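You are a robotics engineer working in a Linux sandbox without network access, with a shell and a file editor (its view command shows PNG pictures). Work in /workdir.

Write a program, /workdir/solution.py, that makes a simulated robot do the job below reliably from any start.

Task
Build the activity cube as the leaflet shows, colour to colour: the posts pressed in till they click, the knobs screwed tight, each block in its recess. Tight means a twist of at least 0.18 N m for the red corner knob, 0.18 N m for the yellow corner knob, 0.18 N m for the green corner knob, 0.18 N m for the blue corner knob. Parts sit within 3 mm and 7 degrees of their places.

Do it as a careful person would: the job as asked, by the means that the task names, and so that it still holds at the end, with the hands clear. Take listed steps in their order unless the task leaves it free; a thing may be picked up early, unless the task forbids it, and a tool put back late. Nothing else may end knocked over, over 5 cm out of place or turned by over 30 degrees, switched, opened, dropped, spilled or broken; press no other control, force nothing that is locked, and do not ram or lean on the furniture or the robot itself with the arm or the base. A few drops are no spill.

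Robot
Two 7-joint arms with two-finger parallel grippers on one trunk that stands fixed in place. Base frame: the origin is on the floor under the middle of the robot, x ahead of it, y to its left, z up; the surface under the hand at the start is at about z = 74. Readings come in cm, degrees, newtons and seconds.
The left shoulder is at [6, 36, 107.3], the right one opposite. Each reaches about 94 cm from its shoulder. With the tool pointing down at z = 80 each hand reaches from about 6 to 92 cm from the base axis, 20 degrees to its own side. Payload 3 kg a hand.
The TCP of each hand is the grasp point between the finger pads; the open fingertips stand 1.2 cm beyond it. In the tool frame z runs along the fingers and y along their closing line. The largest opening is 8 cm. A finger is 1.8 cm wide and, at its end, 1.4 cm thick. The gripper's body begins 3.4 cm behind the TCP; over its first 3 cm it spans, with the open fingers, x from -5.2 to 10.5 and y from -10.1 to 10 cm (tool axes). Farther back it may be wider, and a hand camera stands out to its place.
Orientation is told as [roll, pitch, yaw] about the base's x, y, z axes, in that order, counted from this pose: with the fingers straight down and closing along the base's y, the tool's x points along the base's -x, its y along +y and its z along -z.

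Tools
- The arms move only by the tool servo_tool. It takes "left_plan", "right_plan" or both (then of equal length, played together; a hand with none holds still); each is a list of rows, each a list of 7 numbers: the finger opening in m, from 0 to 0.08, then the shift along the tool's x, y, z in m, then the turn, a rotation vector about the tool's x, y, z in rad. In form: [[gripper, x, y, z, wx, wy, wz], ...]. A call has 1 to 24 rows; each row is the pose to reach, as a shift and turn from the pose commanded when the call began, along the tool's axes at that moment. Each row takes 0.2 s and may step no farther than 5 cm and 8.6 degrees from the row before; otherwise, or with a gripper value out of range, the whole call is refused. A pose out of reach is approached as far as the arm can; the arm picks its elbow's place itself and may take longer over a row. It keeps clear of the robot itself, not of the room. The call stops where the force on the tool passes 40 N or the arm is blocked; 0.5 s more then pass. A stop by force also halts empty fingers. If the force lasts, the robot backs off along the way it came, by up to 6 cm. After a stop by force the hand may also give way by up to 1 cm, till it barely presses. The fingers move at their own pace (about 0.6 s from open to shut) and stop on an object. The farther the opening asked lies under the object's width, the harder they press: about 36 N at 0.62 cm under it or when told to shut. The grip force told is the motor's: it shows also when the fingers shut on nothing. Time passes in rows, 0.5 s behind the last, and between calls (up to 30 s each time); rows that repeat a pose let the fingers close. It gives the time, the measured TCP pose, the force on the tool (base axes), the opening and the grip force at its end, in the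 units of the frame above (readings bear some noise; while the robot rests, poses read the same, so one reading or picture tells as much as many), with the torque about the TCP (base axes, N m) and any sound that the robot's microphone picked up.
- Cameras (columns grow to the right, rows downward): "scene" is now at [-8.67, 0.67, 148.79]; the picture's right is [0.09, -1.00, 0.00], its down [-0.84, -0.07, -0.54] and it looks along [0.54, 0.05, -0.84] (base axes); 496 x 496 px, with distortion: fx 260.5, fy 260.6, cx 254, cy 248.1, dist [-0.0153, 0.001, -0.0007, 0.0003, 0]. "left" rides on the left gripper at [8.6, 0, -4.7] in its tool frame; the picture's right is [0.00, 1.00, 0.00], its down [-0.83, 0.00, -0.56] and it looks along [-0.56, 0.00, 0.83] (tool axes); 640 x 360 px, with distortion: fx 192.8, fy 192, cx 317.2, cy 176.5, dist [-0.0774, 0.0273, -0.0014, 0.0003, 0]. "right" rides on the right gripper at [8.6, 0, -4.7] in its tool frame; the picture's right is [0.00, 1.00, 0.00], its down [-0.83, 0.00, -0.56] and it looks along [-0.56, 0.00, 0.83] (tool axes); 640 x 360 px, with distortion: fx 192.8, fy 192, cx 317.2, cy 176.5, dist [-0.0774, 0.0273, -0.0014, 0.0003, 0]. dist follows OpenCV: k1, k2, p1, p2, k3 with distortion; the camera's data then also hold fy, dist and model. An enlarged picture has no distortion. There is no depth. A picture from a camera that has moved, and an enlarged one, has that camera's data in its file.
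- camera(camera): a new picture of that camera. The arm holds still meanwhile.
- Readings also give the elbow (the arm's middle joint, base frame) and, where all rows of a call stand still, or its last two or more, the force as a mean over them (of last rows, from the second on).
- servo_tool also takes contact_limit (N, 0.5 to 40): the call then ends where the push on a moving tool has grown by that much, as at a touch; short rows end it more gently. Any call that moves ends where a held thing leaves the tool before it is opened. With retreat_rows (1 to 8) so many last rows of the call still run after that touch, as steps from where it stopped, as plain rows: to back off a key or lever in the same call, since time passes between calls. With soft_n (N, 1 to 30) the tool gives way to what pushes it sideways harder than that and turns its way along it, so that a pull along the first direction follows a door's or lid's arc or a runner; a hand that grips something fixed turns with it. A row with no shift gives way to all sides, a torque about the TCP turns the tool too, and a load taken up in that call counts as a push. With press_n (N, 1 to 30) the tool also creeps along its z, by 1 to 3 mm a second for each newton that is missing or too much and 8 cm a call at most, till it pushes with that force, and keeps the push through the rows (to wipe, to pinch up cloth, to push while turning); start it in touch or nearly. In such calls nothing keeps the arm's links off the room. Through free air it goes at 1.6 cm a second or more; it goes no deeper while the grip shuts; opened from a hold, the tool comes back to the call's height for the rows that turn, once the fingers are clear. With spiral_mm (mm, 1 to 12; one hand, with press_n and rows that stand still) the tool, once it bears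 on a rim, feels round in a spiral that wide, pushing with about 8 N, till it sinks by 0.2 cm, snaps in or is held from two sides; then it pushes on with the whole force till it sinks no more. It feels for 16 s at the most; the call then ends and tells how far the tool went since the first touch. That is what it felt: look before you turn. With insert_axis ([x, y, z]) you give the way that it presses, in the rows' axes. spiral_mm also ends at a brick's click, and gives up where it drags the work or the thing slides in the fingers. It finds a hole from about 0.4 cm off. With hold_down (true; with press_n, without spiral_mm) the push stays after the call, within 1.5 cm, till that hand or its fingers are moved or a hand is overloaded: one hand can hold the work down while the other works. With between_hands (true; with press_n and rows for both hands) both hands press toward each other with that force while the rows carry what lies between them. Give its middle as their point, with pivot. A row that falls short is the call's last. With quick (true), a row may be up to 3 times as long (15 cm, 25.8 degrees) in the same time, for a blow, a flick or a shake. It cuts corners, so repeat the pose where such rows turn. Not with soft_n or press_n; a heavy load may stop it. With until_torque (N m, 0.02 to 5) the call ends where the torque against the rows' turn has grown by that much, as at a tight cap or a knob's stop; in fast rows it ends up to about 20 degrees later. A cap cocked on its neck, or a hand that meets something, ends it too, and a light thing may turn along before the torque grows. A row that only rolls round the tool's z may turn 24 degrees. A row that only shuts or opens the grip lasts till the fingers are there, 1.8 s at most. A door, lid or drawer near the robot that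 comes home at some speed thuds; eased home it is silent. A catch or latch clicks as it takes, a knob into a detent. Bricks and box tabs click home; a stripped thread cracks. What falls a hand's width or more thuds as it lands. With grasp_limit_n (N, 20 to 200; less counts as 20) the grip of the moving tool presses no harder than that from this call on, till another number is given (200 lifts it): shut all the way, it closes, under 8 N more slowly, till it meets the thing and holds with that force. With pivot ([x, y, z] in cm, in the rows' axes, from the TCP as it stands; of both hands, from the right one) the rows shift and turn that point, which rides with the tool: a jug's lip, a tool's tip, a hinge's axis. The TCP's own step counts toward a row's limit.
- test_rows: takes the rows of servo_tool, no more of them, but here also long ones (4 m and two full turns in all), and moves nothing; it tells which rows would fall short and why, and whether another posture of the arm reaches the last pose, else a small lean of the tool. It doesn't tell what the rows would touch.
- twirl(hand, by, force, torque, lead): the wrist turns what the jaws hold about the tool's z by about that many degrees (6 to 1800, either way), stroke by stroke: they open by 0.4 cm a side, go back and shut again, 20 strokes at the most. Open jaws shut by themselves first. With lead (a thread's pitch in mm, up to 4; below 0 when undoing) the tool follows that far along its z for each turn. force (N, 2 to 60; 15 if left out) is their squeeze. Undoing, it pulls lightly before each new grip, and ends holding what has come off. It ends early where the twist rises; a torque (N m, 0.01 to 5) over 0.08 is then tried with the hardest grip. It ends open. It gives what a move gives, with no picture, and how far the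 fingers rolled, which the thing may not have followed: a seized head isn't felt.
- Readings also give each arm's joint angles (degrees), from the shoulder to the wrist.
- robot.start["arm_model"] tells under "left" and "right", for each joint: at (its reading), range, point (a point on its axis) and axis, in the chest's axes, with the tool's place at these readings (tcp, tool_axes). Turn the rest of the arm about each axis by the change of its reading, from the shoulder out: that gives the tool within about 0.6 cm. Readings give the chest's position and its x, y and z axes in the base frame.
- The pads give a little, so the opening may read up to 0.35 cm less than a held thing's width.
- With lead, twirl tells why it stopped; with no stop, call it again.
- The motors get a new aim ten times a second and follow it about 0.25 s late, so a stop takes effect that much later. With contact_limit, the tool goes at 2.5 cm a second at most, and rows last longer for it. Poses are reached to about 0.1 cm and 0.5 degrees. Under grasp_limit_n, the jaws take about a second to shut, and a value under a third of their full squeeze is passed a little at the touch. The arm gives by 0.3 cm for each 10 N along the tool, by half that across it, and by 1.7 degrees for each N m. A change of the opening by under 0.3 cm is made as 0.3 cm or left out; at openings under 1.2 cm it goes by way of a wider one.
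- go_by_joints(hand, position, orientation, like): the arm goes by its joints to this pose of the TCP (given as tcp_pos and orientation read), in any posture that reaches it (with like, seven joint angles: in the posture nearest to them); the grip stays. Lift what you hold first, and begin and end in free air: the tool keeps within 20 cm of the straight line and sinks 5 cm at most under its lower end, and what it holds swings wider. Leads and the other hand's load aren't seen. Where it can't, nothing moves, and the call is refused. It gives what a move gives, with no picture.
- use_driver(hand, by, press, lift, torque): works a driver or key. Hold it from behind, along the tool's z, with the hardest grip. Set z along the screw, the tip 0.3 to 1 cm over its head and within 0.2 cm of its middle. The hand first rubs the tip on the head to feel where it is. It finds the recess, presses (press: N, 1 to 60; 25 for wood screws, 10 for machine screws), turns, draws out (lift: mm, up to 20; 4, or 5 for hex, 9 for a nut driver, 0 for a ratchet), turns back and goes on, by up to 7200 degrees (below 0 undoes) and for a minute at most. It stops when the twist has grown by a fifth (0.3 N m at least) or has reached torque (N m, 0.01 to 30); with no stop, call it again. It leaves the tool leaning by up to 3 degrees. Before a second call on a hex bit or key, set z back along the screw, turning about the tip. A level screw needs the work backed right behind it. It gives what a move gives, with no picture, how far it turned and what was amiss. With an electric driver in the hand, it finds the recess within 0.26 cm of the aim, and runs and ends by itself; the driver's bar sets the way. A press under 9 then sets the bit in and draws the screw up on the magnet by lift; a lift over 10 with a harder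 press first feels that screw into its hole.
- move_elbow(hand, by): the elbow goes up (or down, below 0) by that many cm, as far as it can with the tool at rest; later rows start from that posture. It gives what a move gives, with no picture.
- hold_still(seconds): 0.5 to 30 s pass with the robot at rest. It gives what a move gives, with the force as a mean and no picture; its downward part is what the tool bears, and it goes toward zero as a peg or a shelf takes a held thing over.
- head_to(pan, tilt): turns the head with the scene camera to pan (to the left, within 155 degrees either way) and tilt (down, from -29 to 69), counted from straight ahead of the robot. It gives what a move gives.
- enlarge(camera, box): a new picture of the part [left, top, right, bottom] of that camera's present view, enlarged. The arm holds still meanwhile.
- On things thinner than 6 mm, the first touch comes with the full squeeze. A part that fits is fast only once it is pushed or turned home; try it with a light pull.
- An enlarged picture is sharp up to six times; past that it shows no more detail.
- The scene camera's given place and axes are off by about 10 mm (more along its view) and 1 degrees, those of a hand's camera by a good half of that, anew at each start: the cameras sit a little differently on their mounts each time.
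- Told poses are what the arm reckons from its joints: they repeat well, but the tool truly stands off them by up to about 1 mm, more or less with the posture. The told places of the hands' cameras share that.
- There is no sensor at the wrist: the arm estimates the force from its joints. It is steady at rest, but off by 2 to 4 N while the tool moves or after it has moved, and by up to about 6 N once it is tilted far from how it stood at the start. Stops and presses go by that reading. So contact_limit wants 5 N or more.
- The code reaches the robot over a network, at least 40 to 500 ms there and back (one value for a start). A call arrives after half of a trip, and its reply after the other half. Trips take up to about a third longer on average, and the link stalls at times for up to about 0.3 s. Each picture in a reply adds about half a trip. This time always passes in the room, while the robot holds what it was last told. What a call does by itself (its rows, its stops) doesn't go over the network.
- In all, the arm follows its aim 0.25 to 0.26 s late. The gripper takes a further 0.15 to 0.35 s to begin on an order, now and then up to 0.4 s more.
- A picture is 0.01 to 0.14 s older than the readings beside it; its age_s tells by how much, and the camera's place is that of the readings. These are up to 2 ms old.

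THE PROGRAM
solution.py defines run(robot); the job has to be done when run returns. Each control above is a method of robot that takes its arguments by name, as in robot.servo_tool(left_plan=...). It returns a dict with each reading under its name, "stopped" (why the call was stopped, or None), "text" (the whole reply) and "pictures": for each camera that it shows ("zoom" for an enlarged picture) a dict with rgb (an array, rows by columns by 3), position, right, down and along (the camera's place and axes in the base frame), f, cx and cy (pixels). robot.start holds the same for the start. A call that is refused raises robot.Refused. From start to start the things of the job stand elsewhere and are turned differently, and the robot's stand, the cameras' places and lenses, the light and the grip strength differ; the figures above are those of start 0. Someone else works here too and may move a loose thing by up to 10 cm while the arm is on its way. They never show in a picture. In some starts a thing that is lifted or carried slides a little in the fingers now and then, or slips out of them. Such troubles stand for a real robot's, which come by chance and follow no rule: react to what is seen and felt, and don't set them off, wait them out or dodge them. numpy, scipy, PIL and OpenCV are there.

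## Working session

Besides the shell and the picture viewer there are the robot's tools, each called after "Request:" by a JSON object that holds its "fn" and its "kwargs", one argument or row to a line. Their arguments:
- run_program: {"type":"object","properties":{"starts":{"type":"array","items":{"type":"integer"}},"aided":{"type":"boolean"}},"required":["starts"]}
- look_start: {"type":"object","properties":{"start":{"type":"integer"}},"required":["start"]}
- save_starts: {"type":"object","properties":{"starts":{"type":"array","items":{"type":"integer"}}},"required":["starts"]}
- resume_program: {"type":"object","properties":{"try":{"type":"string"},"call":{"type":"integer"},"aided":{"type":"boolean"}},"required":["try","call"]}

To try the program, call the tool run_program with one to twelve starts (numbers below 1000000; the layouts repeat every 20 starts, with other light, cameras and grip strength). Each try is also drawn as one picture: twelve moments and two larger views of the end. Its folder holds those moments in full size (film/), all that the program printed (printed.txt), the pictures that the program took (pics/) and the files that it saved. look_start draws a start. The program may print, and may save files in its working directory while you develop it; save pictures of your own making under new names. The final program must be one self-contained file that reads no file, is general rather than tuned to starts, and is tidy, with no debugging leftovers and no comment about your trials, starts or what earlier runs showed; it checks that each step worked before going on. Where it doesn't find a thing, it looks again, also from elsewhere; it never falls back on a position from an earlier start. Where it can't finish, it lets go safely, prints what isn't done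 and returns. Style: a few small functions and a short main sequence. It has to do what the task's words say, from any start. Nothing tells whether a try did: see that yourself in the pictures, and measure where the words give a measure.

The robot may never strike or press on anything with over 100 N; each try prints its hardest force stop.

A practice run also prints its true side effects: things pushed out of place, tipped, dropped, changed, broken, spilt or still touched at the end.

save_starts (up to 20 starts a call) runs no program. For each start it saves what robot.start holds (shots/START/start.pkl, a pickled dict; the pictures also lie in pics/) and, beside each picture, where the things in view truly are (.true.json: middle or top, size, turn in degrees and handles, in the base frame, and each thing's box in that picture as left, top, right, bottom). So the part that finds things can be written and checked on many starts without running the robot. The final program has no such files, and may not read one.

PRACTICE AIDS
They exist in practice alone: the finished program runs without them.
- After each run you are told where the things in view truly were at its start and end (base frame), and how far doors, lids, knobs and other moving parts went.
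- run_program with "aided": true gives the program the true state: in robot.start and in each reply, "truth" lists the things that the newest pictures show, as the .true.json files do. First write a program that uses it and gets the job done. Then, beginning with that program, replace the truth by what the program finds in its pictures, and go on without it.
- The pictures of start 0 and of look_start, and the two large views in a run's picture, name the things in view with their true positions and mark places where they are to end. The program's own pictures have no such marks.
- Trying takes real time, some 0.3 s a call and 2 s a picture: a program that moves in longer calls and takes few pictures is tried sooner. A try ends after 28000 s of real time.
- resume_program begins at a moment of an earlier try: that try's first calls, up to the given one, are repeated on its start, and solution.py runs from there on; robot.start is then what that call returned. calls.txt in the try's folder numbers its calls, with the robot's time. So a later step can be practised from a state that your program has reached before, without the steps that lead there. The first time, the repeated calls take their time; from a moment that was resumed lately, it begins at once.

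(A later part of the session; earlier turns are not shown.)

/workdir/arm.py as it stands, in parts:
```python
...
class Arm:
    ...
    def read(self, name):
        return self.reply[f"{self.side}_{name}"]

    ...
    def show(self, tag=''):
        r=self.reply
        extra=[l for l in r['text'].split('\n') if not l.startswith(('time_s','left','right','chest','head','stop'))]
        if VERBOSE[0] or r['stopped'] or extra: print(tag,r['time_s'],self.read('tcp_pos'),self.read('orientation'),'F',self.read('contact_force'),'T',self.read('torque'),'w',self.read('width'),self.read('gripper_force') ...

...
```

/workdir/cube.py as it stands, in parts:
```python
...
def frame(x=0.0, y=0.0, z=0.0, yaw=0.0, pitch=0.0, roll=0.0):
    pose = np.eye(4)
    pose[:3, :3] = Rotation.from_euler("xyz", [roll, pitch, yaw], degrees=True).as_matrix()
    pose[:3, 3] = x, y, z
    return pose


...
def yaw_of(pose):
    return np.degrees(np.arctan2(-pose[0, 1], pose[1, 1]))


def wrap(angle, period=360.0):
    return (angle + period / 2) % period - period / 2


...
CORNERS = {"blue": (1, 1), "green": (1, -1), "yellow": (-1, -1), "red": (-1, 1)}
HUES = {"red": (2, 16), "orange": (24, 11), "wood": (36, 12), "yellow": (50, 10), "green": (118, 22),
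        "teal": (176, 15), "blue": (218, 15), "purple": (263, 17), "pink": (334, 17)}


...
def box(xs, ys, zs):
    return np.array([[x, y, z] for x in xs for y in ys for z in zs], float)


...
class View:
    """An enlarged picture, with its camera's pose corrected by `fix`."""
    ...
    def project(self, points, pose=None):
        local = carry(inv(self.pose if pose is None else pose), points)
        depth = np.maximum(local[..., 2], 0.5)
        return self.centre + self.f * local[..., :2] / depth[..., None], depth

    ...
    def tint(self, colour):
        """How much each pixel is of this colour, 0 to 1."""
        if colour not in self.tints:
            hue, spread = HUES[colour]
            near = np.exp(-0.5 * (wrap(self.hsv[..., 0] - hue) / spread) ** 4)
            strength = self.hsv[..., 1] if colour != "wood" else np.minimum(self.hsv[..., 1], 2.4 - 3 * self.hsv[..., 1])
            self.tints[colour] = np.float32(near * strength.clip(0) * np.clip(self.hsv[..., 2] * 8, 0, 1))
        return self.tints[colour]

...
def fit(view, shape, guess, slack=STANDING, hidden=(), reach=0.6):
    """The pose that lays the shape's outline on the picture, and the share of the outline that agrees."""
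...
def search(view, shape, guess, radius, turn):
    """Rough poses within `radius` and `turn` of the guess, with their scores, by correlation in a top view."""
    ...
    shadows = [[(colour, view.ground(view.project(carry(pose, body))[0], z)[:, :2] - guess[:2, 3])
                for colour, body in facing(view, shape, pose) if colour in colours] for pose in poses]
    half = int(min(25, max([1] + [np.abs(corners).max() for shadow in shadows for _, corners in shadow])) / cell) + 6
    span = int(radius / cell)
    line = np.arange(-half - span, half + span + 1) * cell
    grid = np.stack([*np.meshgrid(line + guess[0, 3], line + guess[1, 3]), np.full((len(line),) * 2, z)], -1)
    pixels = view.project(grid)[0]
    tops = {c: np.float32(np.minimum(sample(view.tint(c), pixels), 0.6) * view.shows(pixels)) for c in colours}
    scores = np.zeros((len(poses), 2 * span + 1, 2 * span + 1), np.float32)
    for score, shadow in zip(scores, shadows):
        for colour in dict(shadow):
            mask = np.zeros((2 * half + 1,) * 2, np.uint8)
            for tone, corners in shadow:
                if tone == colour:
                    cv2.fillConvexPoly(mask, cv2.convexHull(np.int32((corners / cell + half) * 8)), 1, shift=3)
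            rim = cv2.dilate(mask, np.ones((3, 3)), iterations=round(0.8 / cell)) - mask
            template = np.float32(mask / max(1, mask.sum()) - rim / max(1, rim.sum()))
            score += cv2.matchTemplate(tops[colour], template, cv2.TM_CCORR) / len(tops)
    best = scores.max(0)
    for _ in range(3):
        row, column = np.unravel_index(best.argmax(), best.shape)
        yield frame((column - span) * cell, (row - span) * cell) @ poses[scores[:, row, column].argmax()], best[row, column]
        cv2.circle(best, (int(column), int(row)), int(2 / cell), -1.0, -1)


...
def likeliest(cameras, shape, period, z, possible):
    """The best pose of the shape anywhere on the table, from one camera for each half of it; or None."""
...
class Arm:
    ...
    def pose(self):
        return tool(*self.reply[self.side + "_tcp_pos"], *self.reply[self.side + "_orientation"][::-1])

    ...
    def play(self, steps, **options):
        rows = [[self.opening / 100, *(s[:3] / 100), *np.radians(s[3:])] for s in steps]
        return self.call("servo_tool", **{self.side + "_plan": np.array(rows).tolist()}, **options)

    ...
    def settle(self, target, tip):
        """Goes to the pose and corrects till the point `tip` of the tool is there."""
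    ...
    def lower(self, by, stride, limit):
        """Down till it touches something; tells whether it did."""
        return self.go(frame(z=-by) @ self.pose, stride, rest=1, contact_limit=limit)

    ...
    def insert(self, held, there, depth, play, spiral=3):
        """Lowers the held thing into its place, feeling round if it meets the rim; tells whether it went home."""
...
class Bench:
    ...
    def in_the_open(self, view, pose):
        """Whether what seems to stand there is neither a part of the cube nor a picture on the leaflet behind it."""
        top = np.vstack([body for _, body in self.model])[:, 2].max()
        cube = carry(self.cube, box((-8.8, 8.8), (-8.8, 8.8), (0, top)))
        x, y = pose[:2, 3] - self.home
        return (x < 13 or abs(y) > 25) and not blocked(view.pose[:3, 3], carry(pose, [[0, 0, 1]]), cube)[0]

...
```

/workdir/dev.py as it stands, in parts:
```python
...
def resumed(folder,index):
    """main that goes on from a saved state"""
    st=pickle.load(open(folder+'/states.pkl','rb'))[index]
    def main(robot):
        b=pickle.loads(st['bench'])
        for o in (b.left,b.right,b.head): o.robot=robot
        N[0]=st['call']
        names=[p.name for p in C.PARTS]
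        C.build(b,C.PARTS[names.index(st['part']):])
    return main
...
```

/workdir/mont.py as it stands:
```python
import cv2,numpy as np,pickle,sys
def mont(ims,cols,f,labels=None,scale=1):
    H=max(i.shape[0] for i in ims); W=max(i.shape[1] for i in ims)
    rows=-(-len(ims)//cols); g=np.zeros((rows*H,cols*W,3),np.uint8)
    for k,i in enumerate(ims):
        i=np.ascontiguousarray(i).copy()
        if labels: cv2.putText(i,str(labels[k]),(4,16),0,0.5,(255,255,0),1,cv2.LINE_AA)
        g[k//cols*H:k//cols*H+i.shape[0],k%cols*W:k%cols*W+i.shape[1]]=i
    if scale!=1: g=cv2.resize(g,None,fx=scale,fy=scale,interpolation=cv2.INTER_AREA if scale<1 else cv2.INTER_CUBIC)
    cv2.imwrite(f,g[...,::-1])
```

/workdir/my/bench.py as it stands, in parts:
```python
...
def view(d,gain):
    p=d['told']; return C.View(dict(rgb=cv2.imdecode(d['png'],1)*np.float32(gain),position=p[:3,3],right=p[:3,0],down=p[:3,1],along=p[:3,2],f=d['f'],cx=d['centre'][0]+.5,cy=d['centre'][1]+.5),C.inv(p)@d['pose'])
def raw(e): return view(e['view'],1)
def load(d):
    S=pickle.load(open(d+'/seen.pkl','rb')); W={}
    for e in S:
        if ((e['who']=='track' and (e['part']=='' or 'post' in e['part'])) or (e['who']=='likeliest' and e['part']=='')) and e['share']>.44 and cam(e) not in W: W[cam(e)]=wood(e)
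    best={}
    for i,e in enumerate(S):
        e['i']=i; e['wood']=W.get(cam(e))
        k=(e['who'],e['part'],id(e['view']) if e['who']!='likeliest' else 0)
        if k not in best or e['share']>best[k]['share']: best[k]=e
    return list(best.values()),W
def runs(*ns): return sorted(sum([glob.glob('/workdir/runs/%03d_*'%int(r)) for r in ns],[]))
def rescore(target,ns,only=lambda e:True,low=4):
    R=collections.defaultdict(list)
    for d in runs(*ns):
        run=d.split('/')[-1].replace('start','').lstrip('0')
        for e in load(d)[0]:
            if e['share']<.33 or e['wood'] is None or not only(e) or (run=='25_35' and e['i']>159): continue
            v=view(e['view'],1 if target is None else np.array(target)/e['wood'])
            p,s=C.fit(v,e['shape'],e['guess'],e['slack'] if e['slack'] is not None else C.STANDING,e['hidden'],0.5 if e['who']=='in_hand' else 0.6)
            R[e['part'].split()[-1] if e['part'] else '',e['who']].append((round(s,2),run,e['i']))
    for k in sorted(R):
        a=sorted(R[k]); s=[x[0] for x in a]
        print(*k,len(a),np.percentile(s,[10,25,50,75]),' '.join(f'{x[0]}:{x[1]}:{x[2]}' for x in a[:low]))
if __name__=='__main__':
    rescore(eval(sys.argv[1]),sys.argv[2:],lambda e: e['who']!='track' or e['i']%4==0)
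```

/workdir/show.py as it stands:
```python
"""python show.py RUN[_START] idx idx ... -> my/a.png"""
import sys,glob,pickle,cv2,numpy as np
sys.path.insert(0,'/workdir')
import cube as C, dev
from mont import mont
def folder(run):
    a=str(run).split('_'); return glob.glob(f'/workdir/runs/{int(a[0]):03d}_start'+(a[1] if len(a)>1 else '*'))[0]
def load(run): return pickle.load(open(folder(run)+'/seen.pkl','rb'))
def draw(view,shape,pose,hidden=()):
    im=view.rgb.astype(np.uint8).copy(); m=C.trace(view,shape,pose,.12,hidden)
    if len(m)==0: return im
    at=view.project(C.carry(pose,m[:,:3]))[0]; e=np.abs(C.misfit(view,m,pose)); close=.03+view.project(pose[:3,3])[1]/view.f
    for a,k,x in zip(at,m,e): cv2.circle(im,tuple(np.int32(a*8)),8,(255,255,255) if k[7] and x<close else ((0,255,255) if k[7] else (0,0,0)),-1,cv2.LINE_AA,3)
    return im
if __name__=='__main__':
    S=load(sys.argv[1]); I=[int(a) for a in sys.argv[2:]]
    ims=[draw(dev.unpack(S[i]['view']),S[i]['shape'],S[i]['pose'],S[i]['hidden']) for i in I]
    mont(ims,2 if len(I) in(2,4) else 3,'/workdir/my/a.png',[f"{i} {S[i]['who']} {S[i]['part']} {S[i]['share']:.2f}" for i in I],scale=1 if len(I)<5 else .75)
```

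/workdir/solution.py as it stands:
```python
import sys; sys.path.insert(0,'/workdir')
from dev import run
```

```bash
cd /workdir && python - <<'P'
s=open('my/bench.py').read()
s=s.replace("        if k not in best or e['share']>best[k]['share']: best[k]=e\n","        e['guesses']=G.setdefault(k,[]); e['guesses'].append(e['guess'])\n        if k not in best or e['share']>best[k]['share']: best[k]=e\n").replace("    best={}\n","    best={}; G={}\n")
a=s.index("            p,s=C.fit("); b=s.index("            R[e['part']")
s=s[:a]+"""            p,s=max((C.fit(v,e['shape'],g,e['slack'] if e['slack'] is not None else C.STANDING,e['hidden'],0.5 if e['who']=='in_hand' else 0.6) for g in (e['guesses'][:2] if e['who']=='in_hand' else [e['guess']])),key=lambda f:f[1])
"""+s[b:]
s=s.replace("append((round(s,2),run,e['i']))","append((round(s,2),run,e['i'],np.linalg.norm((C.inv(e['pose'])@p)[:3,3])))").replace("np.percentile(s,[10,25,50,75]),","np.percentile(s,[10,25,50]),'dev',np.percentile([x[3] for x in a],[50,90]),")
open('my/bench.py','w').write(s)
P
python my/bench.py "None" 25 23 > my/b0.txt &
sleep 3; cd /workdir && python - <<'P'
s=open('cube.py').read()
def rep(a,b):
    global s
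    assert s.count(a)==1,(s.count(a),a)
    s=s.replace(a,b)
rep('''HUES = {"red": (2, 16), "orange": (24, 11), "wood": (36, 12), "yellow": (50, 10), "green": (118, 22),
        "teal": (176, 15), "blue": (218, 15), "purple": (263, 17), "pink": (334, 17)}
''','''WOOD = (1.165, 1.0, 0.815)      # its red, green and blue in a light in which the trays are grey
# For each colour: its hue, how far the hue may stray, and the saturations at which it begins and is full.
COLOURS = {"red": (0, 15, .1, 1), "orange": (25, 11, .35, .9), "wood": (31, 12, 0, .75), "yellow": (47, 10, .15, 1),
           "green": (122, 24, 0, .9), "teal": (186, 17, .1, 1), "blue": (222, 15, .15, 1), "purple": (261, 18, .1, .9),
           "pink": (328, 22, 0, .8)}
''')
rep('''            hue, spread = HUES[colour]
            near = np.exp(-0.5 * (wrap(self.hsv[..., 0] - hue) / spread) ** 4)
            strength = self.hsv[..., 1] if colour != "wood" else np.minimum(self.hsv[..., 1], 2.4 - 3 * self.hsv[..., 1])
            self.tints[colour] = np.float32(near * strength.clip(0) * np.clip(self.hsv[..., 2] * 8, 0, 1))
''','''            (hue, saturation, value), (middle, spread, pale, full) = self.hsv.transpose(2, 0, 1), COLOURS[colour]
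            if colour == "wood":
                saturation = np.minimum(saturation, 2.1 - 3 * saturation)
            near = np.exp(-0.5 * (wrap(hue - middle) / spread) ** 4)
            self.tints[colour] = np.float32(near * ((saturation - pale) / (full - pale)).clip(0) * (8 * value).clip(0, 1))
''')
open('cube.py','w').write(s)
P
python my/bench.py "(1.165,1,.815)" 25 23 > my/b1.txt; wait; cut -c1-120 my/b0.txt > my/x0; cut -c1-120 my/b1.txt > my/x1; paste -d'\n' my/x0 my/x1 | grep -E "panel [ailr]|knob (loc|rea|in_)|lid (lik|in)|^ lik|post (lik|in)|block (in|loc)"
```

```text
 likeliest 13 [0.75 0.87 0.93] dev [0.   0.01] 0.46:25_32:0 0.75:25_31:0 0.75:25_39:0 0.87:25_38:0
 likeliest 13 [0.75 0.87 0.93] dev [0.   0.01] 0.46:25_32:0 0.75:25_31:0 0.75:25_39:0 0.87:25_38:0
block in_hand 48 [0.94 0.96 0.98] dev [0. 0.] 0.68:25_39:169 0.82:25_32:196 0.86:23_21:230 0.9:23_21:246
block in_hand 48 [0.8  0.94 0.98] dev [0. 0.] 0.62:23_21:278 0.68:25_39:202 0.69:25_39:169 0.71:23_23:271
block locate 51 [0.84 0.96 1.  ] dev [0. 0.] 0.74:25_34:170 0.78:23_20:219 0.8:25_31:335 0.82:23_20:243
block locate 51 [0.97 1.   1.  ] dev [0. 0.] 0.89:25_34:170 0.92:25_31:335 0.93:23_20:243 0.97:25_30:156
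knob in_hand 52 [0.77 0.8  0.87] dev [0.   0.01] 0.63:25_34:149 0.63:25_35:140 0.65:25_37:169 0.71:23_20:198
knob in_hand 52 [0.63 0.7  0.77] dev [0.01 0.03] 0.5:25_39:145 0.58:25_37:169 0.58:25_37:177 0.61:25_32:177
knob locate 56 [0.73 0.84 0.9 ] dev [0. 0.] 0.66:25_32:160 0.67:25_37:158 0.69:25_35:129 0.69:25_37:136
knob locate 56 [0.73 0.87 0.91] dev [0.   0.02] 0.66:25_32:160 0.68:23_23:181 0.68:25_37:136 0.69:25_37:158
knob reach_for 54 [0.72 0.85 0.92] dev [0. 0.] 0.38:25_37:145 0.38:25_37:156 0.39:25_37:167 0.65:23_23:195
knob reach_for 54 [0.69 0.88 0.94] dev [0.   0.01] 0.43:25_37:145 0.45:25_37:167 0.51:25_37:156 0.61:23_23:195
lid in_hand 13 [0.9  0.9  0.91] dev [0. 0.] 0.9:25_30:104 0.9:25_31:282 0.9:25_32:119 0.9:25_35:112
lid in_hand 13 [0.9  0.9  0.91] dev [0. 0.] 0.88:25_32:119 0.9:25_30:104 0.9:25_31:282 0.9:25_35:112
lid likeliest 13 [0.46 0.59 0.74] dev [0.   0.01] 0.39:25_32:109 0.45:25_31:274 0.49:25_36:90 0.59:25_39:121
lid likeliest 13 [0.46 0.6  0.75] dev [0.   0.01] 0.39:25_32:109 0.44:25_31:274 0.52:25_36:90 0.6:25_39:121
panel astray 52 [0.72 0.81 0.92] dev [0.   0.02] 0.67:23_23:121 0.68:23_23:89 0.68:25_35:56 0.71:25_33:89
panel astray 52 [0.82 0.93 0.95] dev [0.02 0.07] 0.74:25_38:84 0.77:25_34:96 0.81:23_23:121 0.82:25_32:88
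panel in_hand 52 [0.73 0.81 0.93] dev [0.   0.01] 0.38:25_32:97 0.66:23_21:146 0.68:25_35:71 0.69:25_34:110
panel in_hand 52 [0.72 0.79 0.92] dev [0.   0.21] 0.4:25_32:97 0.64:23_21:146 0.66:23_23:116 0.68:25_34:110
panel likeliest 50 [0.48 0.56 0.66] dev [0.   0.01] 0.36:23_23:90 0.38:23_20:92 0.45:23_23:66 0.46:23_20:107
panel likeliest 50 [0.48 0.56 0.67] dev [0.01 0.1 ] 0.26:23_20:92 0.33:23_23:90 0.42:23_20:107 0.43:23_23:66
panel locate 53 [0.65 0.71 0.78] dev [0.   0.01] 0.51:25_31:47 0.52:25_31:106 0.56:25_34:41 0.58:25_35:85
panel locate 53 [0.74 0.78 0.83] dev [0.   0.01] 0.29:25_34:102 0.32:25_38:65 0.57:23_23:128 0.71:25_31:145
panel reach_for 52 [0.56 0.7  0.77] dev [0.01 0.02] 0.42:25_39:52 0.44:25_35:49 0.47:25_32:54 0.49:25_34:50
panel reach_for 52 [0.74 0.77 0.81] dev [0.01 0.03] 0.61:25_32:95 0.63:25_34:108 0.64:23_23:97 0.73:25_35:49
post in_hand 52 [0.94 0.97 0.98] dev [0.   0.01] 0.86:23_21:61 0.9:23_23:62 0.91:23_23:23 0.91:25_31:12
post in_hand 52 [0.8  0.88 0.98] dev [0.   0.02] 0.71:25_35:35 0.77:23_23:62 0.77:25_35:17 0.79:23_21:61
post likeliest 52 [0.67 0.81 0.86] dev [0.   0.06] 0.57:25_31:25 0.62:25_32:30 0.63:25_35:23 0.64:25_31:7
post likeliest 52 [0.67 0.78 0.86] dev [0.01 0.07] 0.52:25_35:5 0.55:25_32:30 0.59:25_31:25 0.62:25_35:23
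```

```bash
cd /workdir && cat > my/multi.py <<'P'
"""python my/multi.py RUN_START:idx ... (refits with white balance; suffix :t shows the tint, :n no refit)"""
import sys; sys.path.insert(0,'/workdir'); sys.path.insert(0,'/workdir/my')
import show,dev,cv2,numpy as np,bench,pickle,cube as C
from mont import mont
ims=[];names=[];cache={}
for a in sys.argv[1:]:
    r,i,*o=a.split(':')
    if r not in cache: cache[r]=(show.load(r),bench.load(show.folder(r))[1] if int(r.split('_')[0])<26 else None)
    S,W=cache[r]; e=S[int(i)]
    v=bench.view(e['view'],np.array(C.WOOD)/W[bench.cam(e)] if W else 1)
    p,s=(e['pose'],e['share']) if 'n' in o else C.fit(v,e['shape'],e['guess'],e['slack'] if e['slack'] is not None else C.STANDING,e['hidden'],0.5 if e['who']=='in_hand' else 0.6)
    v.rgb=v.rgb.clip(0,255)
    im=show.draw(v,e['shape'],p,e['hidden'])
    if 't' in o: im=np.uint8(np.dstack([v.tint(e['shape'][0][0]),v.tint('wood'),v.tint('wood')*0]).clip(0,1)*255)
    im=cv2.copyMakeBorder(cv2.resize(im,(360,360)),0,0,0,280,0) if im.shape[1]<600 else cv2.resize(im,(640,360))
    ims.append(im); names.append(f"{a} {e['who']} {e['part']} {s:.2f}")
mont(ims,2 if len(ims) in(2,4) else 3,'/workdir/my/a.png',names,scale=1 if len(ims)<5 else .75)
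P
python my/multi.py 25_34:102 25_38:65 25_39:145 25_35:35 25_37:145 25_32:97 23_21:278 25_32:0 25_32:109
```

```text
(no output)
```

View /workdir/my/a.png

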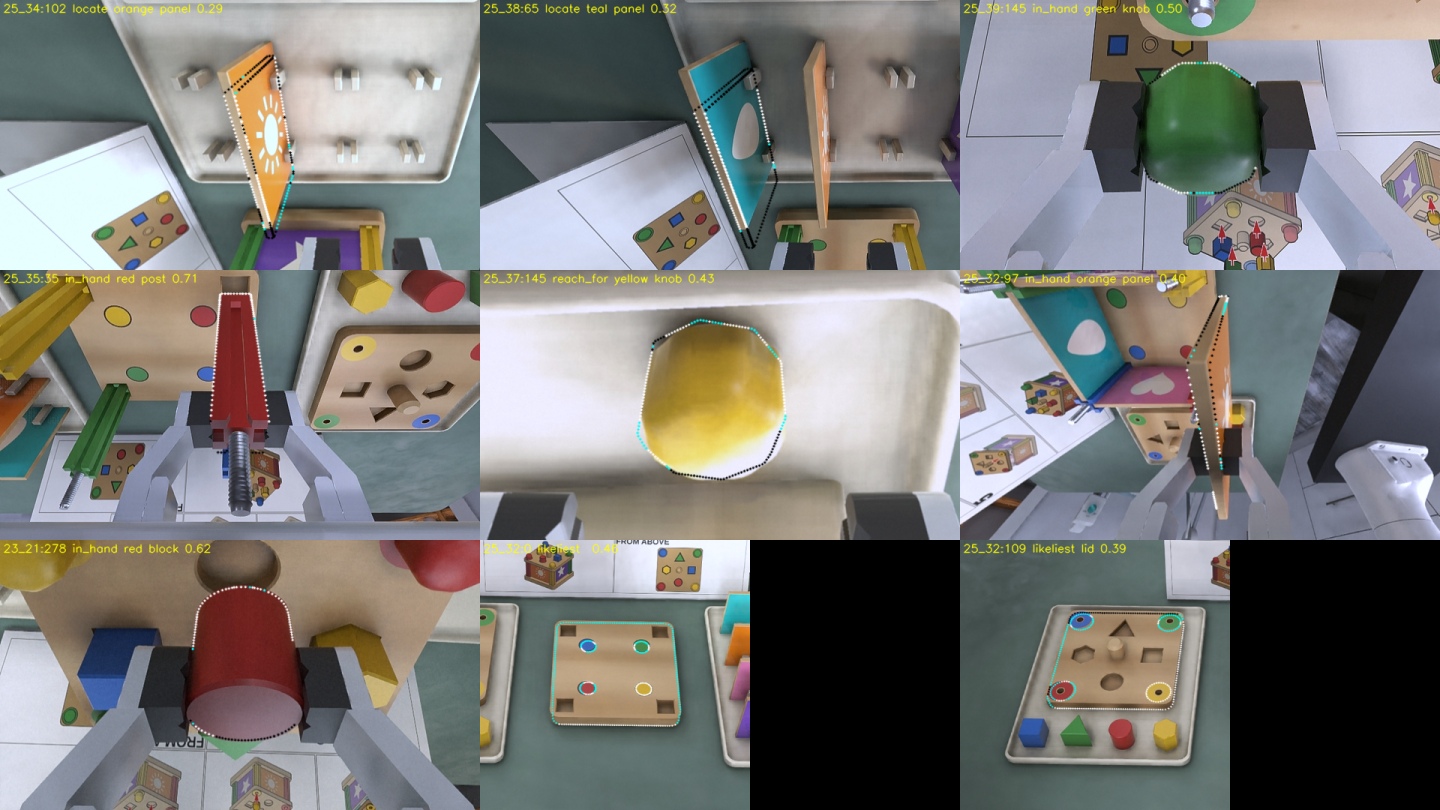

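```bash
cd /workdir && cat > my/surv.py <<'P'
"""offline benchmark of the head's search: rank and error of the true candidate"""
import sys; sys.path.insert(0,'/workdir'); sys.path.insert(0,'/workdir/my')
from bench import *
import json,re,os
def items(*ns):
    out=[]
    for d in runs(*ns):
        run=d.split('/')[-1].replace('start','').lstrip('0')
        calls=[int(l.split()[0]) for l in open(d+'/calls.txt') if 'enlarge' in l]
        pics=sorted(glob.glob(d+'/pics/*_zoom.png'),key=lambda f:int(os.path.basename(f).split('_')[0])); assert len(calls)==len(pics),(d,len(calls),len(pics))
        E,W=load(d); seen=set()
        for st in pickle.load(open(d+'/states.pkl','rb')):
            if st['part'] in seen: continue
            seen.add(st['part'])
            good=[e for e in E if e['part']==st['part'] and e['who']=='locate' and e['share']>.5]
            if not good: continue
            fs=[f for c,f in zip(calls,pics) if c>st['call']][:8]
            fs=[f for f in fs if json.load(open(f[:-3]+'json'))['position'][2]>130][:2]
            out.append(dict(run=run,part=st['part'],bench=st['bench'],files=fs,true=min(good,key=lambda e:e['i'])['pose'],wood=W['head'] if int(run.split('_')[0])<26 else None))
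    return out
def picture(f):
    j=json.load(open(f[:-3]+'json')); j['rgb']=cv2.imread(f)[...,::-1]; return j
class Cam:
    def __init__(s,f,fix,gain):
        p=picture(f); p['rgb']=p['rgb']*np.float32(gain); s.v=C.View(p,fix)
    def look(s,*a): return s.v
def one(it):
    b=pickle.loads(it['bench']); part=[p for p in C.PARTS if p.name==it['part']][0]
    cams=[Cam(f,b.head.fix,np.array(C.WOOD)/it['wood']) for f in it['files']]
    p=C.likeliest(cams,part.waiting,part.period,C.TRAY,b.in_the_open)
    if p is None: return 99,99
    return np.linalg.norm(p[:2,3]-it['true'][:2,3]),abs(C.wrap(C.yaw_of(p)-C.yaw_of(it['true']),part.period))
if __name__=='__main__':
    from multiprocessing import Pool
    I=[i for i in items(25,23) if re.search(sys.argv[1],i['part'])]
    R=Pool(2).map(one,I); G=collections.defaultdict(list)
    for it,r in zip(I,R): G[it['part'] if 'panel' in it['part'] else it['part'].split()[-1]].append((round(r[0],1),round(r[1]),it['run']))
    for k,v in G.items(): print(k,len(v),' '.join('%s/%s/%s'%x for x in sorted(v)[::-1][:5]))
P
time python my/surv.py panel
```

```text
pink panel 13 3.6/61/25_31 0.7/4/25_39 0.6/0/25_35 0.5/1/23_20 0.4/3/25_32
teal panel 13 0.8/1/25_38 0.8/0/25_31 0.6/0/25_39 0.6/0/23_20 0.5/1/25_32
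purple panel 13 0.9/0/25_31 0.6/1/25_35 0.6/0/23_20 0.5/1/25_39 0.5/0/25_32
orange panel 13 36.7/0/25_31 0.6/0/25_35 0.5/3/23_20 0.5/1/25_38 0.5/0/25_39
real	0m14.364s
user	0m22.154s
sys	0m1.226s
```

```bash
cd /workdir && python - <<'P'
s=open('cube.py').read()
def rep(a,b):
    global s
    assert s.count(a)==1,(s.count(a),a)
    s=s.replace(a,b)
rep('''    scores = np.zeros((len(poses), 2 * span + 1, 2 * span + 1), np.float32)
    for score, shadow in zip(scores, shadows):
''','''    scores, areas = np.zeros((len(poses), 2 * span + 1, 2 * span + 1), np.float32), np.ones(len(poses))
    for k, shadow in enumerate(shadows):
''')
rep('''            score += cv2.matchTemplate(tops[colour], template, cv2.TM_CCORR) / len(tops)
    best''','''            scores[k] += cv2.matchTemplate(tops[colour], template, cv2.TM_CCORR) / len(tops)
            areas[k] += mask.sum()
    scores *= np.sqrt(areas / areas.max())[:, None, None]
    best''')
rep('''        return (x < 13 or abs(y) > 25) and not''','''        return x > -25 and (x < 13 or abs(y) > 25) and not''')
open('cube.py','w').write(s)
s=open('my/surv.py').read()
s=s.replace("""    p=C.likeliest(cams,part.waiting,part.period,C.TRAY,b.in_the_open)
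    if p is None: return 99,99
    return np.linalg.norm(p[:2,3]-it['true'][:2,3]),abs(C.wrap(C.yaw_of(p)-C.yaw_of(it['true']),part.period))""",
"""    p=C.likeliest(cams,part.waiting,part.period,C.TRAY,b.in_the_open)
    if p is None: return 99,99,0,0
    T=F=0
    for cam,side in zip(cams,(1,-1)):
        for x,y,_ in C.box((41,69),(13*side,39*side),(0,)):
            for q,sc in C.search(cam.v,part.waiting,C.frame(x,y,C.TRAY),15,part.period/2):
                if b.in_the_open(cam.v,q):
                    if np.linalg.norm(q[:2,3]-it['true'][:2,3])<2 and abs(C.wrap(C.yaw_of(q)-C.yaw_of(it['true']),part.period))<30+99*(part.period<100): T=max(T,sc)
                    elif np.linalg.norm(q[:2,3]-it['true'][:2,3])>4.5: F=max(F,sc)
    return np.linalg.norm(p[:2,3]-it['true'][:2,3]),abs(C.wrap(C.yaw_of(p)-C.yaw_of(it['true']),part.period)),T,F""")
s=s.replace("round(r[1]),it['run'])","round(r[1]),it['run'],round(float(r[2]),2),round(float(r[3]),2))").replace("""' '.join('%s/%s/%s'%x for x in sorted(v)[::-1][:5])""","""' '.join('%s/%s/%s'%x[:3] for x in sorted(v)[::-1][:3]),'| T/F',' '.join('%s:%s/%s'%x[2:] for x in sorted(v,key=lambda x:x[3]-x[4])[:4])""")
open('my/surv.py','w').write(s)
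P
time python my/surv.py .
```

```text
post 52 1.1/1/25_31 1.1/1/25_31 1.0/11/23_20 | T/F 25_31:0.17/0.36 25_31:0.28/0.34 25_36:0.29/0.31 25_33:0.34/0.32
pink panel 13 3.0/38/25_31 0.7/4/25_39 0.6/0/25_35 | T/F 25_30:0.22/0.12 23_23:0.24/0.1 25_31:0.18/0.04 25_36:0.25/0.11
teal panel 13 0.8/1/25_38 0.8/0/25_31 0.6/0/25_39 | T/F 25_32:0.28/0.19 25_39:0.22/0.12 25_31:0.28/0.18 23_21:0.25/0.14
purple panel 13 0.9/0/25_31 0.6/1/25_35 0.6/0/23_20 | T/F 25_30:0.31/0.14 25_33:0.32/0.14 25_36:0.33/0.14 25_31:0.34/0.15
orange panel 13 0.6/0/25_35 0.6/0/25_31 0.5/3/23_20 | T/F 25_31:0.14/0.03 23_21:0.34/0.14 23_23:0.37/0.15 25_30:0.34/0.12
lid 13 0.7/0/25_32 0.5/0/25_36 0.5/0/25_31 | T/F 25_35:0.26/0.16 25_39:0.27/0.17 25_33:0.28/0.18 25_31:0.28/0.17
knob 52 1.1/2/25_38 1.1/1/25_39 1.0/21/25_31 | T/F 23_20:0.46/0.46 23_20:0.46/0.45 25_37:0.39/0.38 23_21:0.4/0.38
block 48 1.0/1/25_32 0.9/0/25_32 0.7/6/25_32 | T/F 23_23:0.33/0.06 23_21:0.35/0.06 25_37:0.38/0.06 25_39:0.37/0.05
real	0m57.618s
user	1m46.879s
sys	0m2.589s
```

```bash
cd /workdir && python - <<'P'
import sys; sys.path.insert(0,'my')
from surv import *
from mont import mont
ims=[]
for it in items(25):
    if it['run']=='25_31' and it['part'] in('pink panel','orange panel'):
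        b=pickle.loads(it['bench']); v=Cam(it['files'][1],b.head.fix,np.array(C.WOOD)/it['wood']).v
        c=v.project(it['true'][:3,3]+(0,0,4))[0].astype(int); sl=np.s_[c[1]-45:c[1]+45,c[0]-60:c[0]+60]
        col=it['part'].split()[0]
        ims+=[cv2.resize(np.uint8(v.rgb.clip(0,255))[sl],(480,360)),cv2.resize(np.uint8(np.dstack([v.tint(col)]*3).clip(0,1)*255)[sl],(480,360))]
        print(it['wood'],v.hsv[c[1]-8,c[0]-18],v.hsv[c[1],c[0]+18],v.rgb[c[1]-8,c[0]-18])
mont(ims,4,'my/a.png',list('abcd'),scale=.8)
P
```

```text
[1.13 1.   0.74] [326.14   0.43   0.74] [258.3    0.09   1.09] [190.13 108.   154.45]
[1.13 1.   0.74] [37.86  0.57  1.03] [45.9   0.25  1.01] [260.02 205.   109.54]
```

View /workdir/my/a.png

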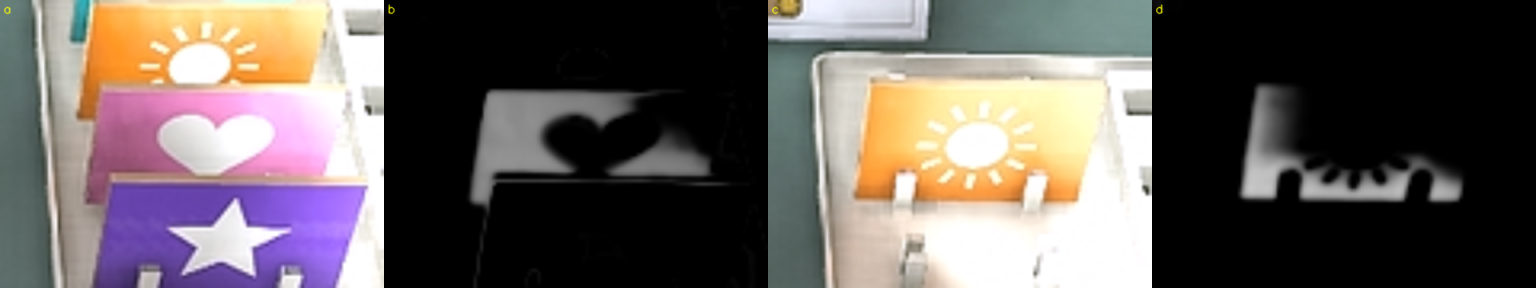

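```bash
cd /workdir && grep -n -E " 13(2[89]|3[0-9]|5[0-4])\.[0-9] s" runs/025_start35/calls.txt | cut -c1-60; cat > exp.py <<'P'
import sys; sys.path.insert(0,'/workdir')
import numpy as np, cube as C
def run(robot):
    a=C.Arm.__new__(C.Arm); a.robot,a.side,a.reply,a.sign=robot,'right',robot.start,-1
    a.opening,a.holding,a.clicked=0,2.6,False
    def say(t):
        r=a.reply; ex=[l[:90] for l in r['text'].split('\n') if not l.startswith(('time_s','left','right','chest','head','stop'))]
        print(t,np.round(a.pose[:3,3]-(47.58,18.0,87.31),2).tolist(),r['right_contact_force'],r['right_torque'],a.width,(r['stopped'] or '')[:60],ex or '')
    say('start'); P=a.pose
    a.play([np.zeros(6)]*5,press_n=6); say('press')
    for dx,dy in ((0,0),(0,.1),(0,.2),(0,.3),(0,-.1),(0,-.2),(.1,0),(.2,0),(-.1,0),(-.2,0)):
        a.go(C.frame(z=.7)@a.pose); a.settle(C.frame(dx,dy,.45)@P,(0,0,1.4))
        a.lower(2,.12,8); z=a.pose[2,3]-87.31
        a.play([np.zeros(6)]*5,press_n=8); z2=a.pose[2,3]-87.31
        if z2>.8: a.play([np.zeros(6)]*5,press_n=8,spiral_mm=3)
        say(f'{dx} {dy} touch {z:.2f} press {z2:.2f} end')
P
cp exp.py solution.py
```

```text
437:437 1328.1 s servo_tool
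438:438 1328.4 s enlarge
439:439 1329.1 s enlarge
440:440 1330.8 s servo_tool
441:441 1333.2 s servo_tool
442:442 1353.2 s twirl
```

Request:
{"fn": "resume_program", "kwargs": {
  "try": "025_start35",
  "call": 441
}}

```text
start 35: the program ran to its end; ended at 1486 s after 56 calls; force stops 0; side effects: wj red post knob is still touched; picture: runs/026_start35/film.png
truly, at the start (base frame, cm): cube base middle [59.0, 11.3, 75.0], turned -90.0 degrees; orange sun panel middle [61.0, -10.7, 78.6], turned -90.0 degrees; purple star panel middle [48.6, -10.7, 78.6], turned -90.0 degrees; teal raindrop panel middle [67.2, -10.7, 78.6], turned -90.0 degrees; pink heart panel middle [54.8, -10.7, 78.6], turned -90.0 degrees; cube lid middle [61.5, 37.8, 76.4], turned -90.0 degrees; red round block middle [47.6, 34.9, 75.9], turned -90.0 degrees; blue square block middle [47.6, 46.5, 75.9], turned -90.0 degrees; green triangle block middle [47.3, 41.2, 75.9], turned -60.0 degrees; yellow hexagon block middle [47.6, 29.1, 75.9], turned -90.0 degrees; red corner post middle [54.8, -21.2, 80.4], turned -90.0 degrees; red corner knob middle [61.0, -27.0, 75.4], turned -135.0 degrees; yellow corner post middle [67.2, -21.2, 80.4], turned -90.0 degrees; yellow corner knob middle [48.6, -27.0, 75.4], turned -135.0 degrees; green corner post middle [48.6, -21.2, 80.4], turned -90.0 degrees; green corner knob middle [67.2, -27.0, 75.4], turned -135.0 degrees
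truly, at the end (base frame, cm): cube base middle [52.9, 11.0, 75.0], turned -95.0 degrees; orange sun panel middle [46.1, 11.7, 80.2], turned -95.0 degrees; purple star panel middle [52.4, 4.2, 80.2], turned 175.0 degrees; teal raindrop panel middle [59.7, 10.4, 80.2], turned -95.0 degrees; pink heart panel middle [53.6, 17.8, 80.2], turned 175.0 degrees; cube lid middle [53.0, 11.0, 86.5], turned -95.0 degrees; red round block middle [47.6, 34.9, 75.9], turned -90.0 degrees; blue square block middle [47.6, 46.5, 75.9], turned -90.0 degrees; green triangle block middle [47.3, 41.2, 75.9], turned -60.0 degrees; yellow hexagon block middle [47.6, 29.1, 75.9], turned -90.0 degrees; red corner post middle [46.7, 18.4, 80.9], turned -95.0 degrees; red corner knob middle [47.5, 18.0, 87.9], turned 160.0 degrees; yellow corner post middle [45.5, 4.8, 80.9], turned -95.0 degrees; yellow corner knob middle [45.5, 4.8, 86.9], turned 37.0 degrees; green corner post middle [59.1, 3.6, 80.9], turned -95.0 degrees; green corner knob middle [59.1, 3.6, 86.9], turned 118.0 degrees
start [0.0, 0.0, 0.96] [0.2, -1.0, 0.7] [0.14, -0.08, 0.27] 2.55 stopped in row 8 (right hand): the force on the tool changed 
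press [-0.01, 0.01, 0.72] [-0.4, -3.3, 5.5] [0.23, -0.02, 0.34] 2.55  
0 0 touch 0.73 press 0.72 end [-0.04, 0.04, 0.72] [-2.7, -2.8, 7.8] [0.16, -0.02, 0.13] 2.55  
0 0.1 touch 0.76 press 0.76 end [-0.08, 0.17, 0.76] [0.0, -2.8, 8.2] [0.16, 0.24, 0.32] 2.55  
0 0.2 touch 0.74 press 0.74 end [-0.04, 0.27, 0.74] [0.1, -0.8, 7.1] [0.07, 0.15, -0.02] 2.55  
0 0.3 touch 0.80 press 0.79 end [-0.01, 0.35, 0.79] [-1.0, 0.1, 7.6] [0.13, 0.17, 0.09] 2.55  
0 -0.1 touch 1.06 press 1.05 end [-0.57, 0.49, 0.64] [-3.5, 0.9, 10.2] [0.17, 0.24, 0.31] 2.55  ['the right tool went since the first touch: [-0.62, 0.54, -0.42]']
0 -0.2 touch 0.64 press 0.64 end [-0.2, 0.14, 0.64] [-1.3, -3.8, 7.8] [0.1, 0.26, 0.04] 2.55  
0.1 0 touch 0.91 press 0.91 end [-0.54, 0.07, 0.55] [0.5, -0.7, 0.5] [0.22, -0.2, 0.27] 2.53 stopped in row 5 (right hand): it sank and bears again, or i ['the right tool went since the first touch: [-0.69, 0.05, -0.33]']
0.2 0 touch 0.82 press 0.82 end [0.46, 0.27, 0.8] [-4.0, -0.5, 5.9] [0.17, 0.04, 0.0] 2.53  ['the right tool went since the first touch: [0.23, 0.25, -0.02]']
-0.1 0 touch 0.83 press 0.82 end [-0.78, 0.27, 0.43] [2.6, 0.4, -1.6] [0.19, 0.08, 0.21] 2.53 stopped in row 5 (right hand): it sank and bears again, or i ['the right tool went since the first touch: [-0.68, 0.2, -0.38]']
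-0.2 0 touch 0.69 press 0.69 end [-0.19, 0.02, 0.69] [-0.8, -2.3, 8.1] [0.11, 0.04, 0.28] 2.53
```

```bash
cd /workdir; ls runs/026_start35; grep twirl runs/025_start35/calls.txt | head -10 | tr '\n' ';'; echo; head -5 runs/026_start35/calls.txt; grep twirl runs/026_start35/calls.txt | head -10 | tr '\n' ';'; echo; diff my/cube_v2.py cube.py | head -120
```

```text
calls.txt
film
film.png
printed.txt
solution.py
358 735.0 s twirl;359 796.6 s twirl;360 845.4 s twirl;385 949.6 s twirl;386 1011.0 s twirl;387 1069.1 s twirl;415 1179.4 s twirl;416 1242.2 s twirl;417 1291.4 s twirl;442 1353.2 s twirl;
1 1.2 s head_to
2 1.5 s camera
3 4.3 s servo_tool
4 5.5 s go_by_joints
5 6.5 s servo_tool
358 735.0 s twirl;359 796.6 s twirl;360 845.4 s twirl;385 949.6 s twirl;386 1011.0 s twirl;387 1069.1 s twirl;415 1179.4 s twirl;416 1242.2 s twirl;417 1291.4 s twirl;
67,68c67,71
< HUES = {"red": (2, 16), "orange": (24, 11), "wood": (36, 12), "yellow": (50, 10), "green": (118, 22),
<         "teal": (176, 15), "blue": (218, 15), "purple": (263, 17), "pink": (334, 17)}
---
> WOOD = (1.165, 1.0, 0.815)      # its red, green and blue in a light in which the trays are grey
> # For each colour: its hue, how far the hue may stray, and the saturations at which it begins and is full.
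> COLOURS = {"red": (0, 15, .1, 1), "orange": (25, 11, .35, .9), "wood": (31, 12, 0, .75), "yellow": (47, 10, .15, 1),
>            "green": (122, 24, 0, .9), "teal": (186, 17, .1, 1), "blue": (222, 15, .15, 1), "purple": (261, 18, .1, .9),
>            "pink": (328, 22, 0, .8)}
145,148c148,152
<             hue, spread = HUES[colour]
<             near = np.exp(-0.5 * (wrap(self.hsv[..., 0] - hue) / spread) ** 4)
<             strength = self.hsv[..., 1] if colour != "wood" else np.minimum(self.hsv[..., 1], 2.4 - 3 * self.hsv[..., 1])
<             self.tints[colour] = np.float32(near * strength.clip(0) * np.clip(self.hsv[..., 2] * 8, 0, 1))
---
>             (hue, saturation, value), (middle, spread, pale, full) = self.hsv.transpose(2, 0, 1), COLOURS[colour]
>             if colour == "wood":
>                 saturation = np.minimum(saturation, 2.1 - 3 * saturation)
>             near = np.exp(-0.5 * (wrap(hue - middle) / spread) ** 4)
>             self.tints[colour] = np.float32(near * ((saturation - pale) / (full - pale)).clip(0) * (8 * value).clip(0, 1))
305,306c309,310
<     scores = np.zeros((len(poses), 2 * span + 1, 2 * span + 1), np.float32)
<     for score, shadow in zip(scores, shadows):
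---
>     scores, areas = np.zeros((len(poses), 2 * span + 1, 2 * span + 1), np.float32), np.ones(len(poses))
>     for k, shadow in enumerate(shadows):
314c318,320
<             score += cv2.matchTemplate(tops[colour], template, cv2.TM_CCORR) / len(tops)
---
>             scores[k] += cv2.matchTemplate(tops[colour], template, cv2.TM_CCORR) / len(tops)
>             areas[k] += mask.sum()
>     scores *= np.sqrt(areas / areas.max())[:, None, None]
338,339c344,345
<             found += [(score, pose, view) for pose, score in search(view, shape, frame(x, y, z), 15, period / 2)
<                       if possible(view, pose)]
---
>             found += [(score, pose, camera) for pose, score in search(view, shape, frame(x, y, z), 15, period / 2)
>                       if score > 0.04 and possible(view, pose)]
341,345c347,353
<     for _, rough, view in sorted(found, key=lambda f: -f[0])[:6]:
<         rough, score = next(search(view, shape, rough, 2, min(15, period / 2)))
<         pose, share = fit(view, shape, rough)
<         if score > 0.06 and possible(view, pose) and score * share > best[0]:
<             best = score * share, pose
---
>     for score, rough, camera in sorted(found, key=lambda f: -f[0])[:6]:
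>         if score > best[0]:
>             view = camera.look(shape, rough, 4)
>             rough, score = next(search(view, shape, rough, 2, min(15, period / 2)))
>             pose, share = fit(view, shape, rough)
>             if score > 0.06 and possible(view, pose) and score * share > best[0]:
>                 best = score * share, pose
496c504
<         touched = self.lower(gap() + 0.8, 0.12, 8)
---
>         touched = self.lower(gap() + 1.3, 0.12, 8)
501,502c509,510
<                     self.lower(gap() + 0.8, 0.12, 8)
<         return touched and -0.6 < gap() < play
---
>                     self.lower(gap() + 1.3, 0.12, 8)
>         return touched and -0.9 < gap() < play and norm((inv(there) @ self.pose @ held)[:2, 3]) < 0.55
589c597
<     period, width, entry, play, loose = 180, 0.6, 8.5, 0.5, False
---
>     period, width, entry, play, loose = 180, 0.6, 8.5, 0.7, False
686c694
<         return (x < 13 or abs(y) > 25) and not blocked(view.pose[:3, 3], carry(pose, [[0, 0, 1]]), cube)[0]
---
>         return x > -25 and (x < 13 or abs(y) > 25) and not blocked(view.pose[:3, 3], carry(pose, [[0, 0, 1]]), cube)[0]
800d807
<     slack = (.2, .1, .4, .3, 2, part.swivel) if doubt else (part.drift, .1, .4, .3, 0, part.swivel)
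802,805c809,813
<     for slide in (0, 0.5, 1, 1.5):
<         found = fit(view, moved(part.shape, held), hand @ frame(z=slide), slack, arm.fingers(), 0.5)
<         if found[1] > share + 0.04:
<             pose, share = found
---
>     for slack in [(part.drift, .1, .4, .3, 0, part.swivel), (.2, .1, .4, .3, 2, part.swivel)][doubt:]:
>         for slide in (0, 0.5, 1, 1.5) if share < 0.55 else ():
>             found = fit(view, moved(part.shape, held), hand @ frame(z=slide), slack, arm.fingers(), 0.5)
>             if found[1] > share + 0.04:
>                 pose, share = found
854c862
<         if share > 0.4 and norm(off[:3]) < part.play + 0.15 and norm(off[3:5]) < 6:
---
>         if share > 0.45 and np.all(np.abs([*off[:5], wrap(off[5], part.period)]) < (.4, .4, .3, 4, 4, 7)):
```

```bash
cd /workdir && awk '/did not get tight/{f=1} f{print}' runs/025_start35/log.txt | grep -E " [lr] (servo|go_by)" | awk -F'[][]' '{split($2,p,", "); if(p[3]<93) print}' | cut -c1-120 | head -30
```

```text
1845   r servo  [47.63, 17.99, 87.44] [-1.6, 0.8, -76.9] F [0.7, -0.7, 0.0] w 2.74  
1859   l servo  [50.0, 23.11, 91.91] [0.0, 0.2, -90.7] F [0.3, -3.1, -2.2] w 4.24  
1861   l servo  [50.09, 23.2, 84.76] [0.0, 0.2, -90.6] F [1.7, -2.6, -3.5] w 4.24  
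1873   l servo  [47.39, 35.16, 92.03] [-0.3, 0.0, 92.0] F [3.1, -2.9, -0.6] w 4.24  
1875   l servo  [47.29, 35.33, 84.77] [0.1, 0.0, 91.8] F [0.5, -1.2, -2.0] w 4.24  
1892   l servo  [50.22, 23.15, 91.91] [0.1, 0.3, -90.7] F [1.9, -3.4, -2.2] w 4.24  
1893   l servo  [49.96, 23.2, 84.87] [0.0, -0.2, -90.5] F [2.1, -4.2, -1.5] w 4.24  
1906   l servo  [47.41, 35.25, 92.02] [-0.3, -0.3, 93.8] F [3.3, -3.8, 0.2] w 4.24  
1907   l servo  [47.35, 35.21, 84.76] [0.2, 0.2, 93.5] F [1.8, -2.5, -1.1] w 4.24  
1924   l servo  [49.95, 23.04, 92.17] [0.0, 0.0, -92.8] F [1.9, -2.6, -0.8] w 4.24  
1926   l servo  [50.11, 23.13, 84.75] [0.3, 0.0, -92.0] F [0.0, -1.7, -2.2] w 4.24  
1938   l servo  [47.32, 35.26, 92.0] [0.2, -0.2, 92.3] F [2.2, -2.6, -0.4] w 4.24  
1940   l servo  [47.41, 35.32, 84.76] [-0.2, -0.2, 91.6] F [0.7, -2.9, -2.5] w 4.24  
1957   l servo  [50.08, 23.06, 91.99] [0.2, 0.0, -92.5] F [1.3, -2.1, -0.1] w 4.24  
1958   l servo  [49.97, 23.16, 84.8] [-0.2, -0.1, -91.8] F [2.1, -2.4, 0.0] w 4.24  
1971   l servo  [47.31, 35.29, 91.91] [0.1, 0.0, 90.7] F [0.7, -3.4, 0.4] w 4.24  
1972   l servo  [47.42, 35.24, 84.86] [0.1, 0.1, 90.5] F [1.6, -2.4, -1.0] w 4.24  
1986   l servo  [48.79, 36.16, 91.97] [-0.3, 0.1, 106.5] F [1.8, -3.3, -1.5] w 4.24  
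1987   l servo  [48.81, 36.19, 84.89] [0.1, 0.0, 105.7] F [0.6, -2.9, -1.1] w 4.24  
```

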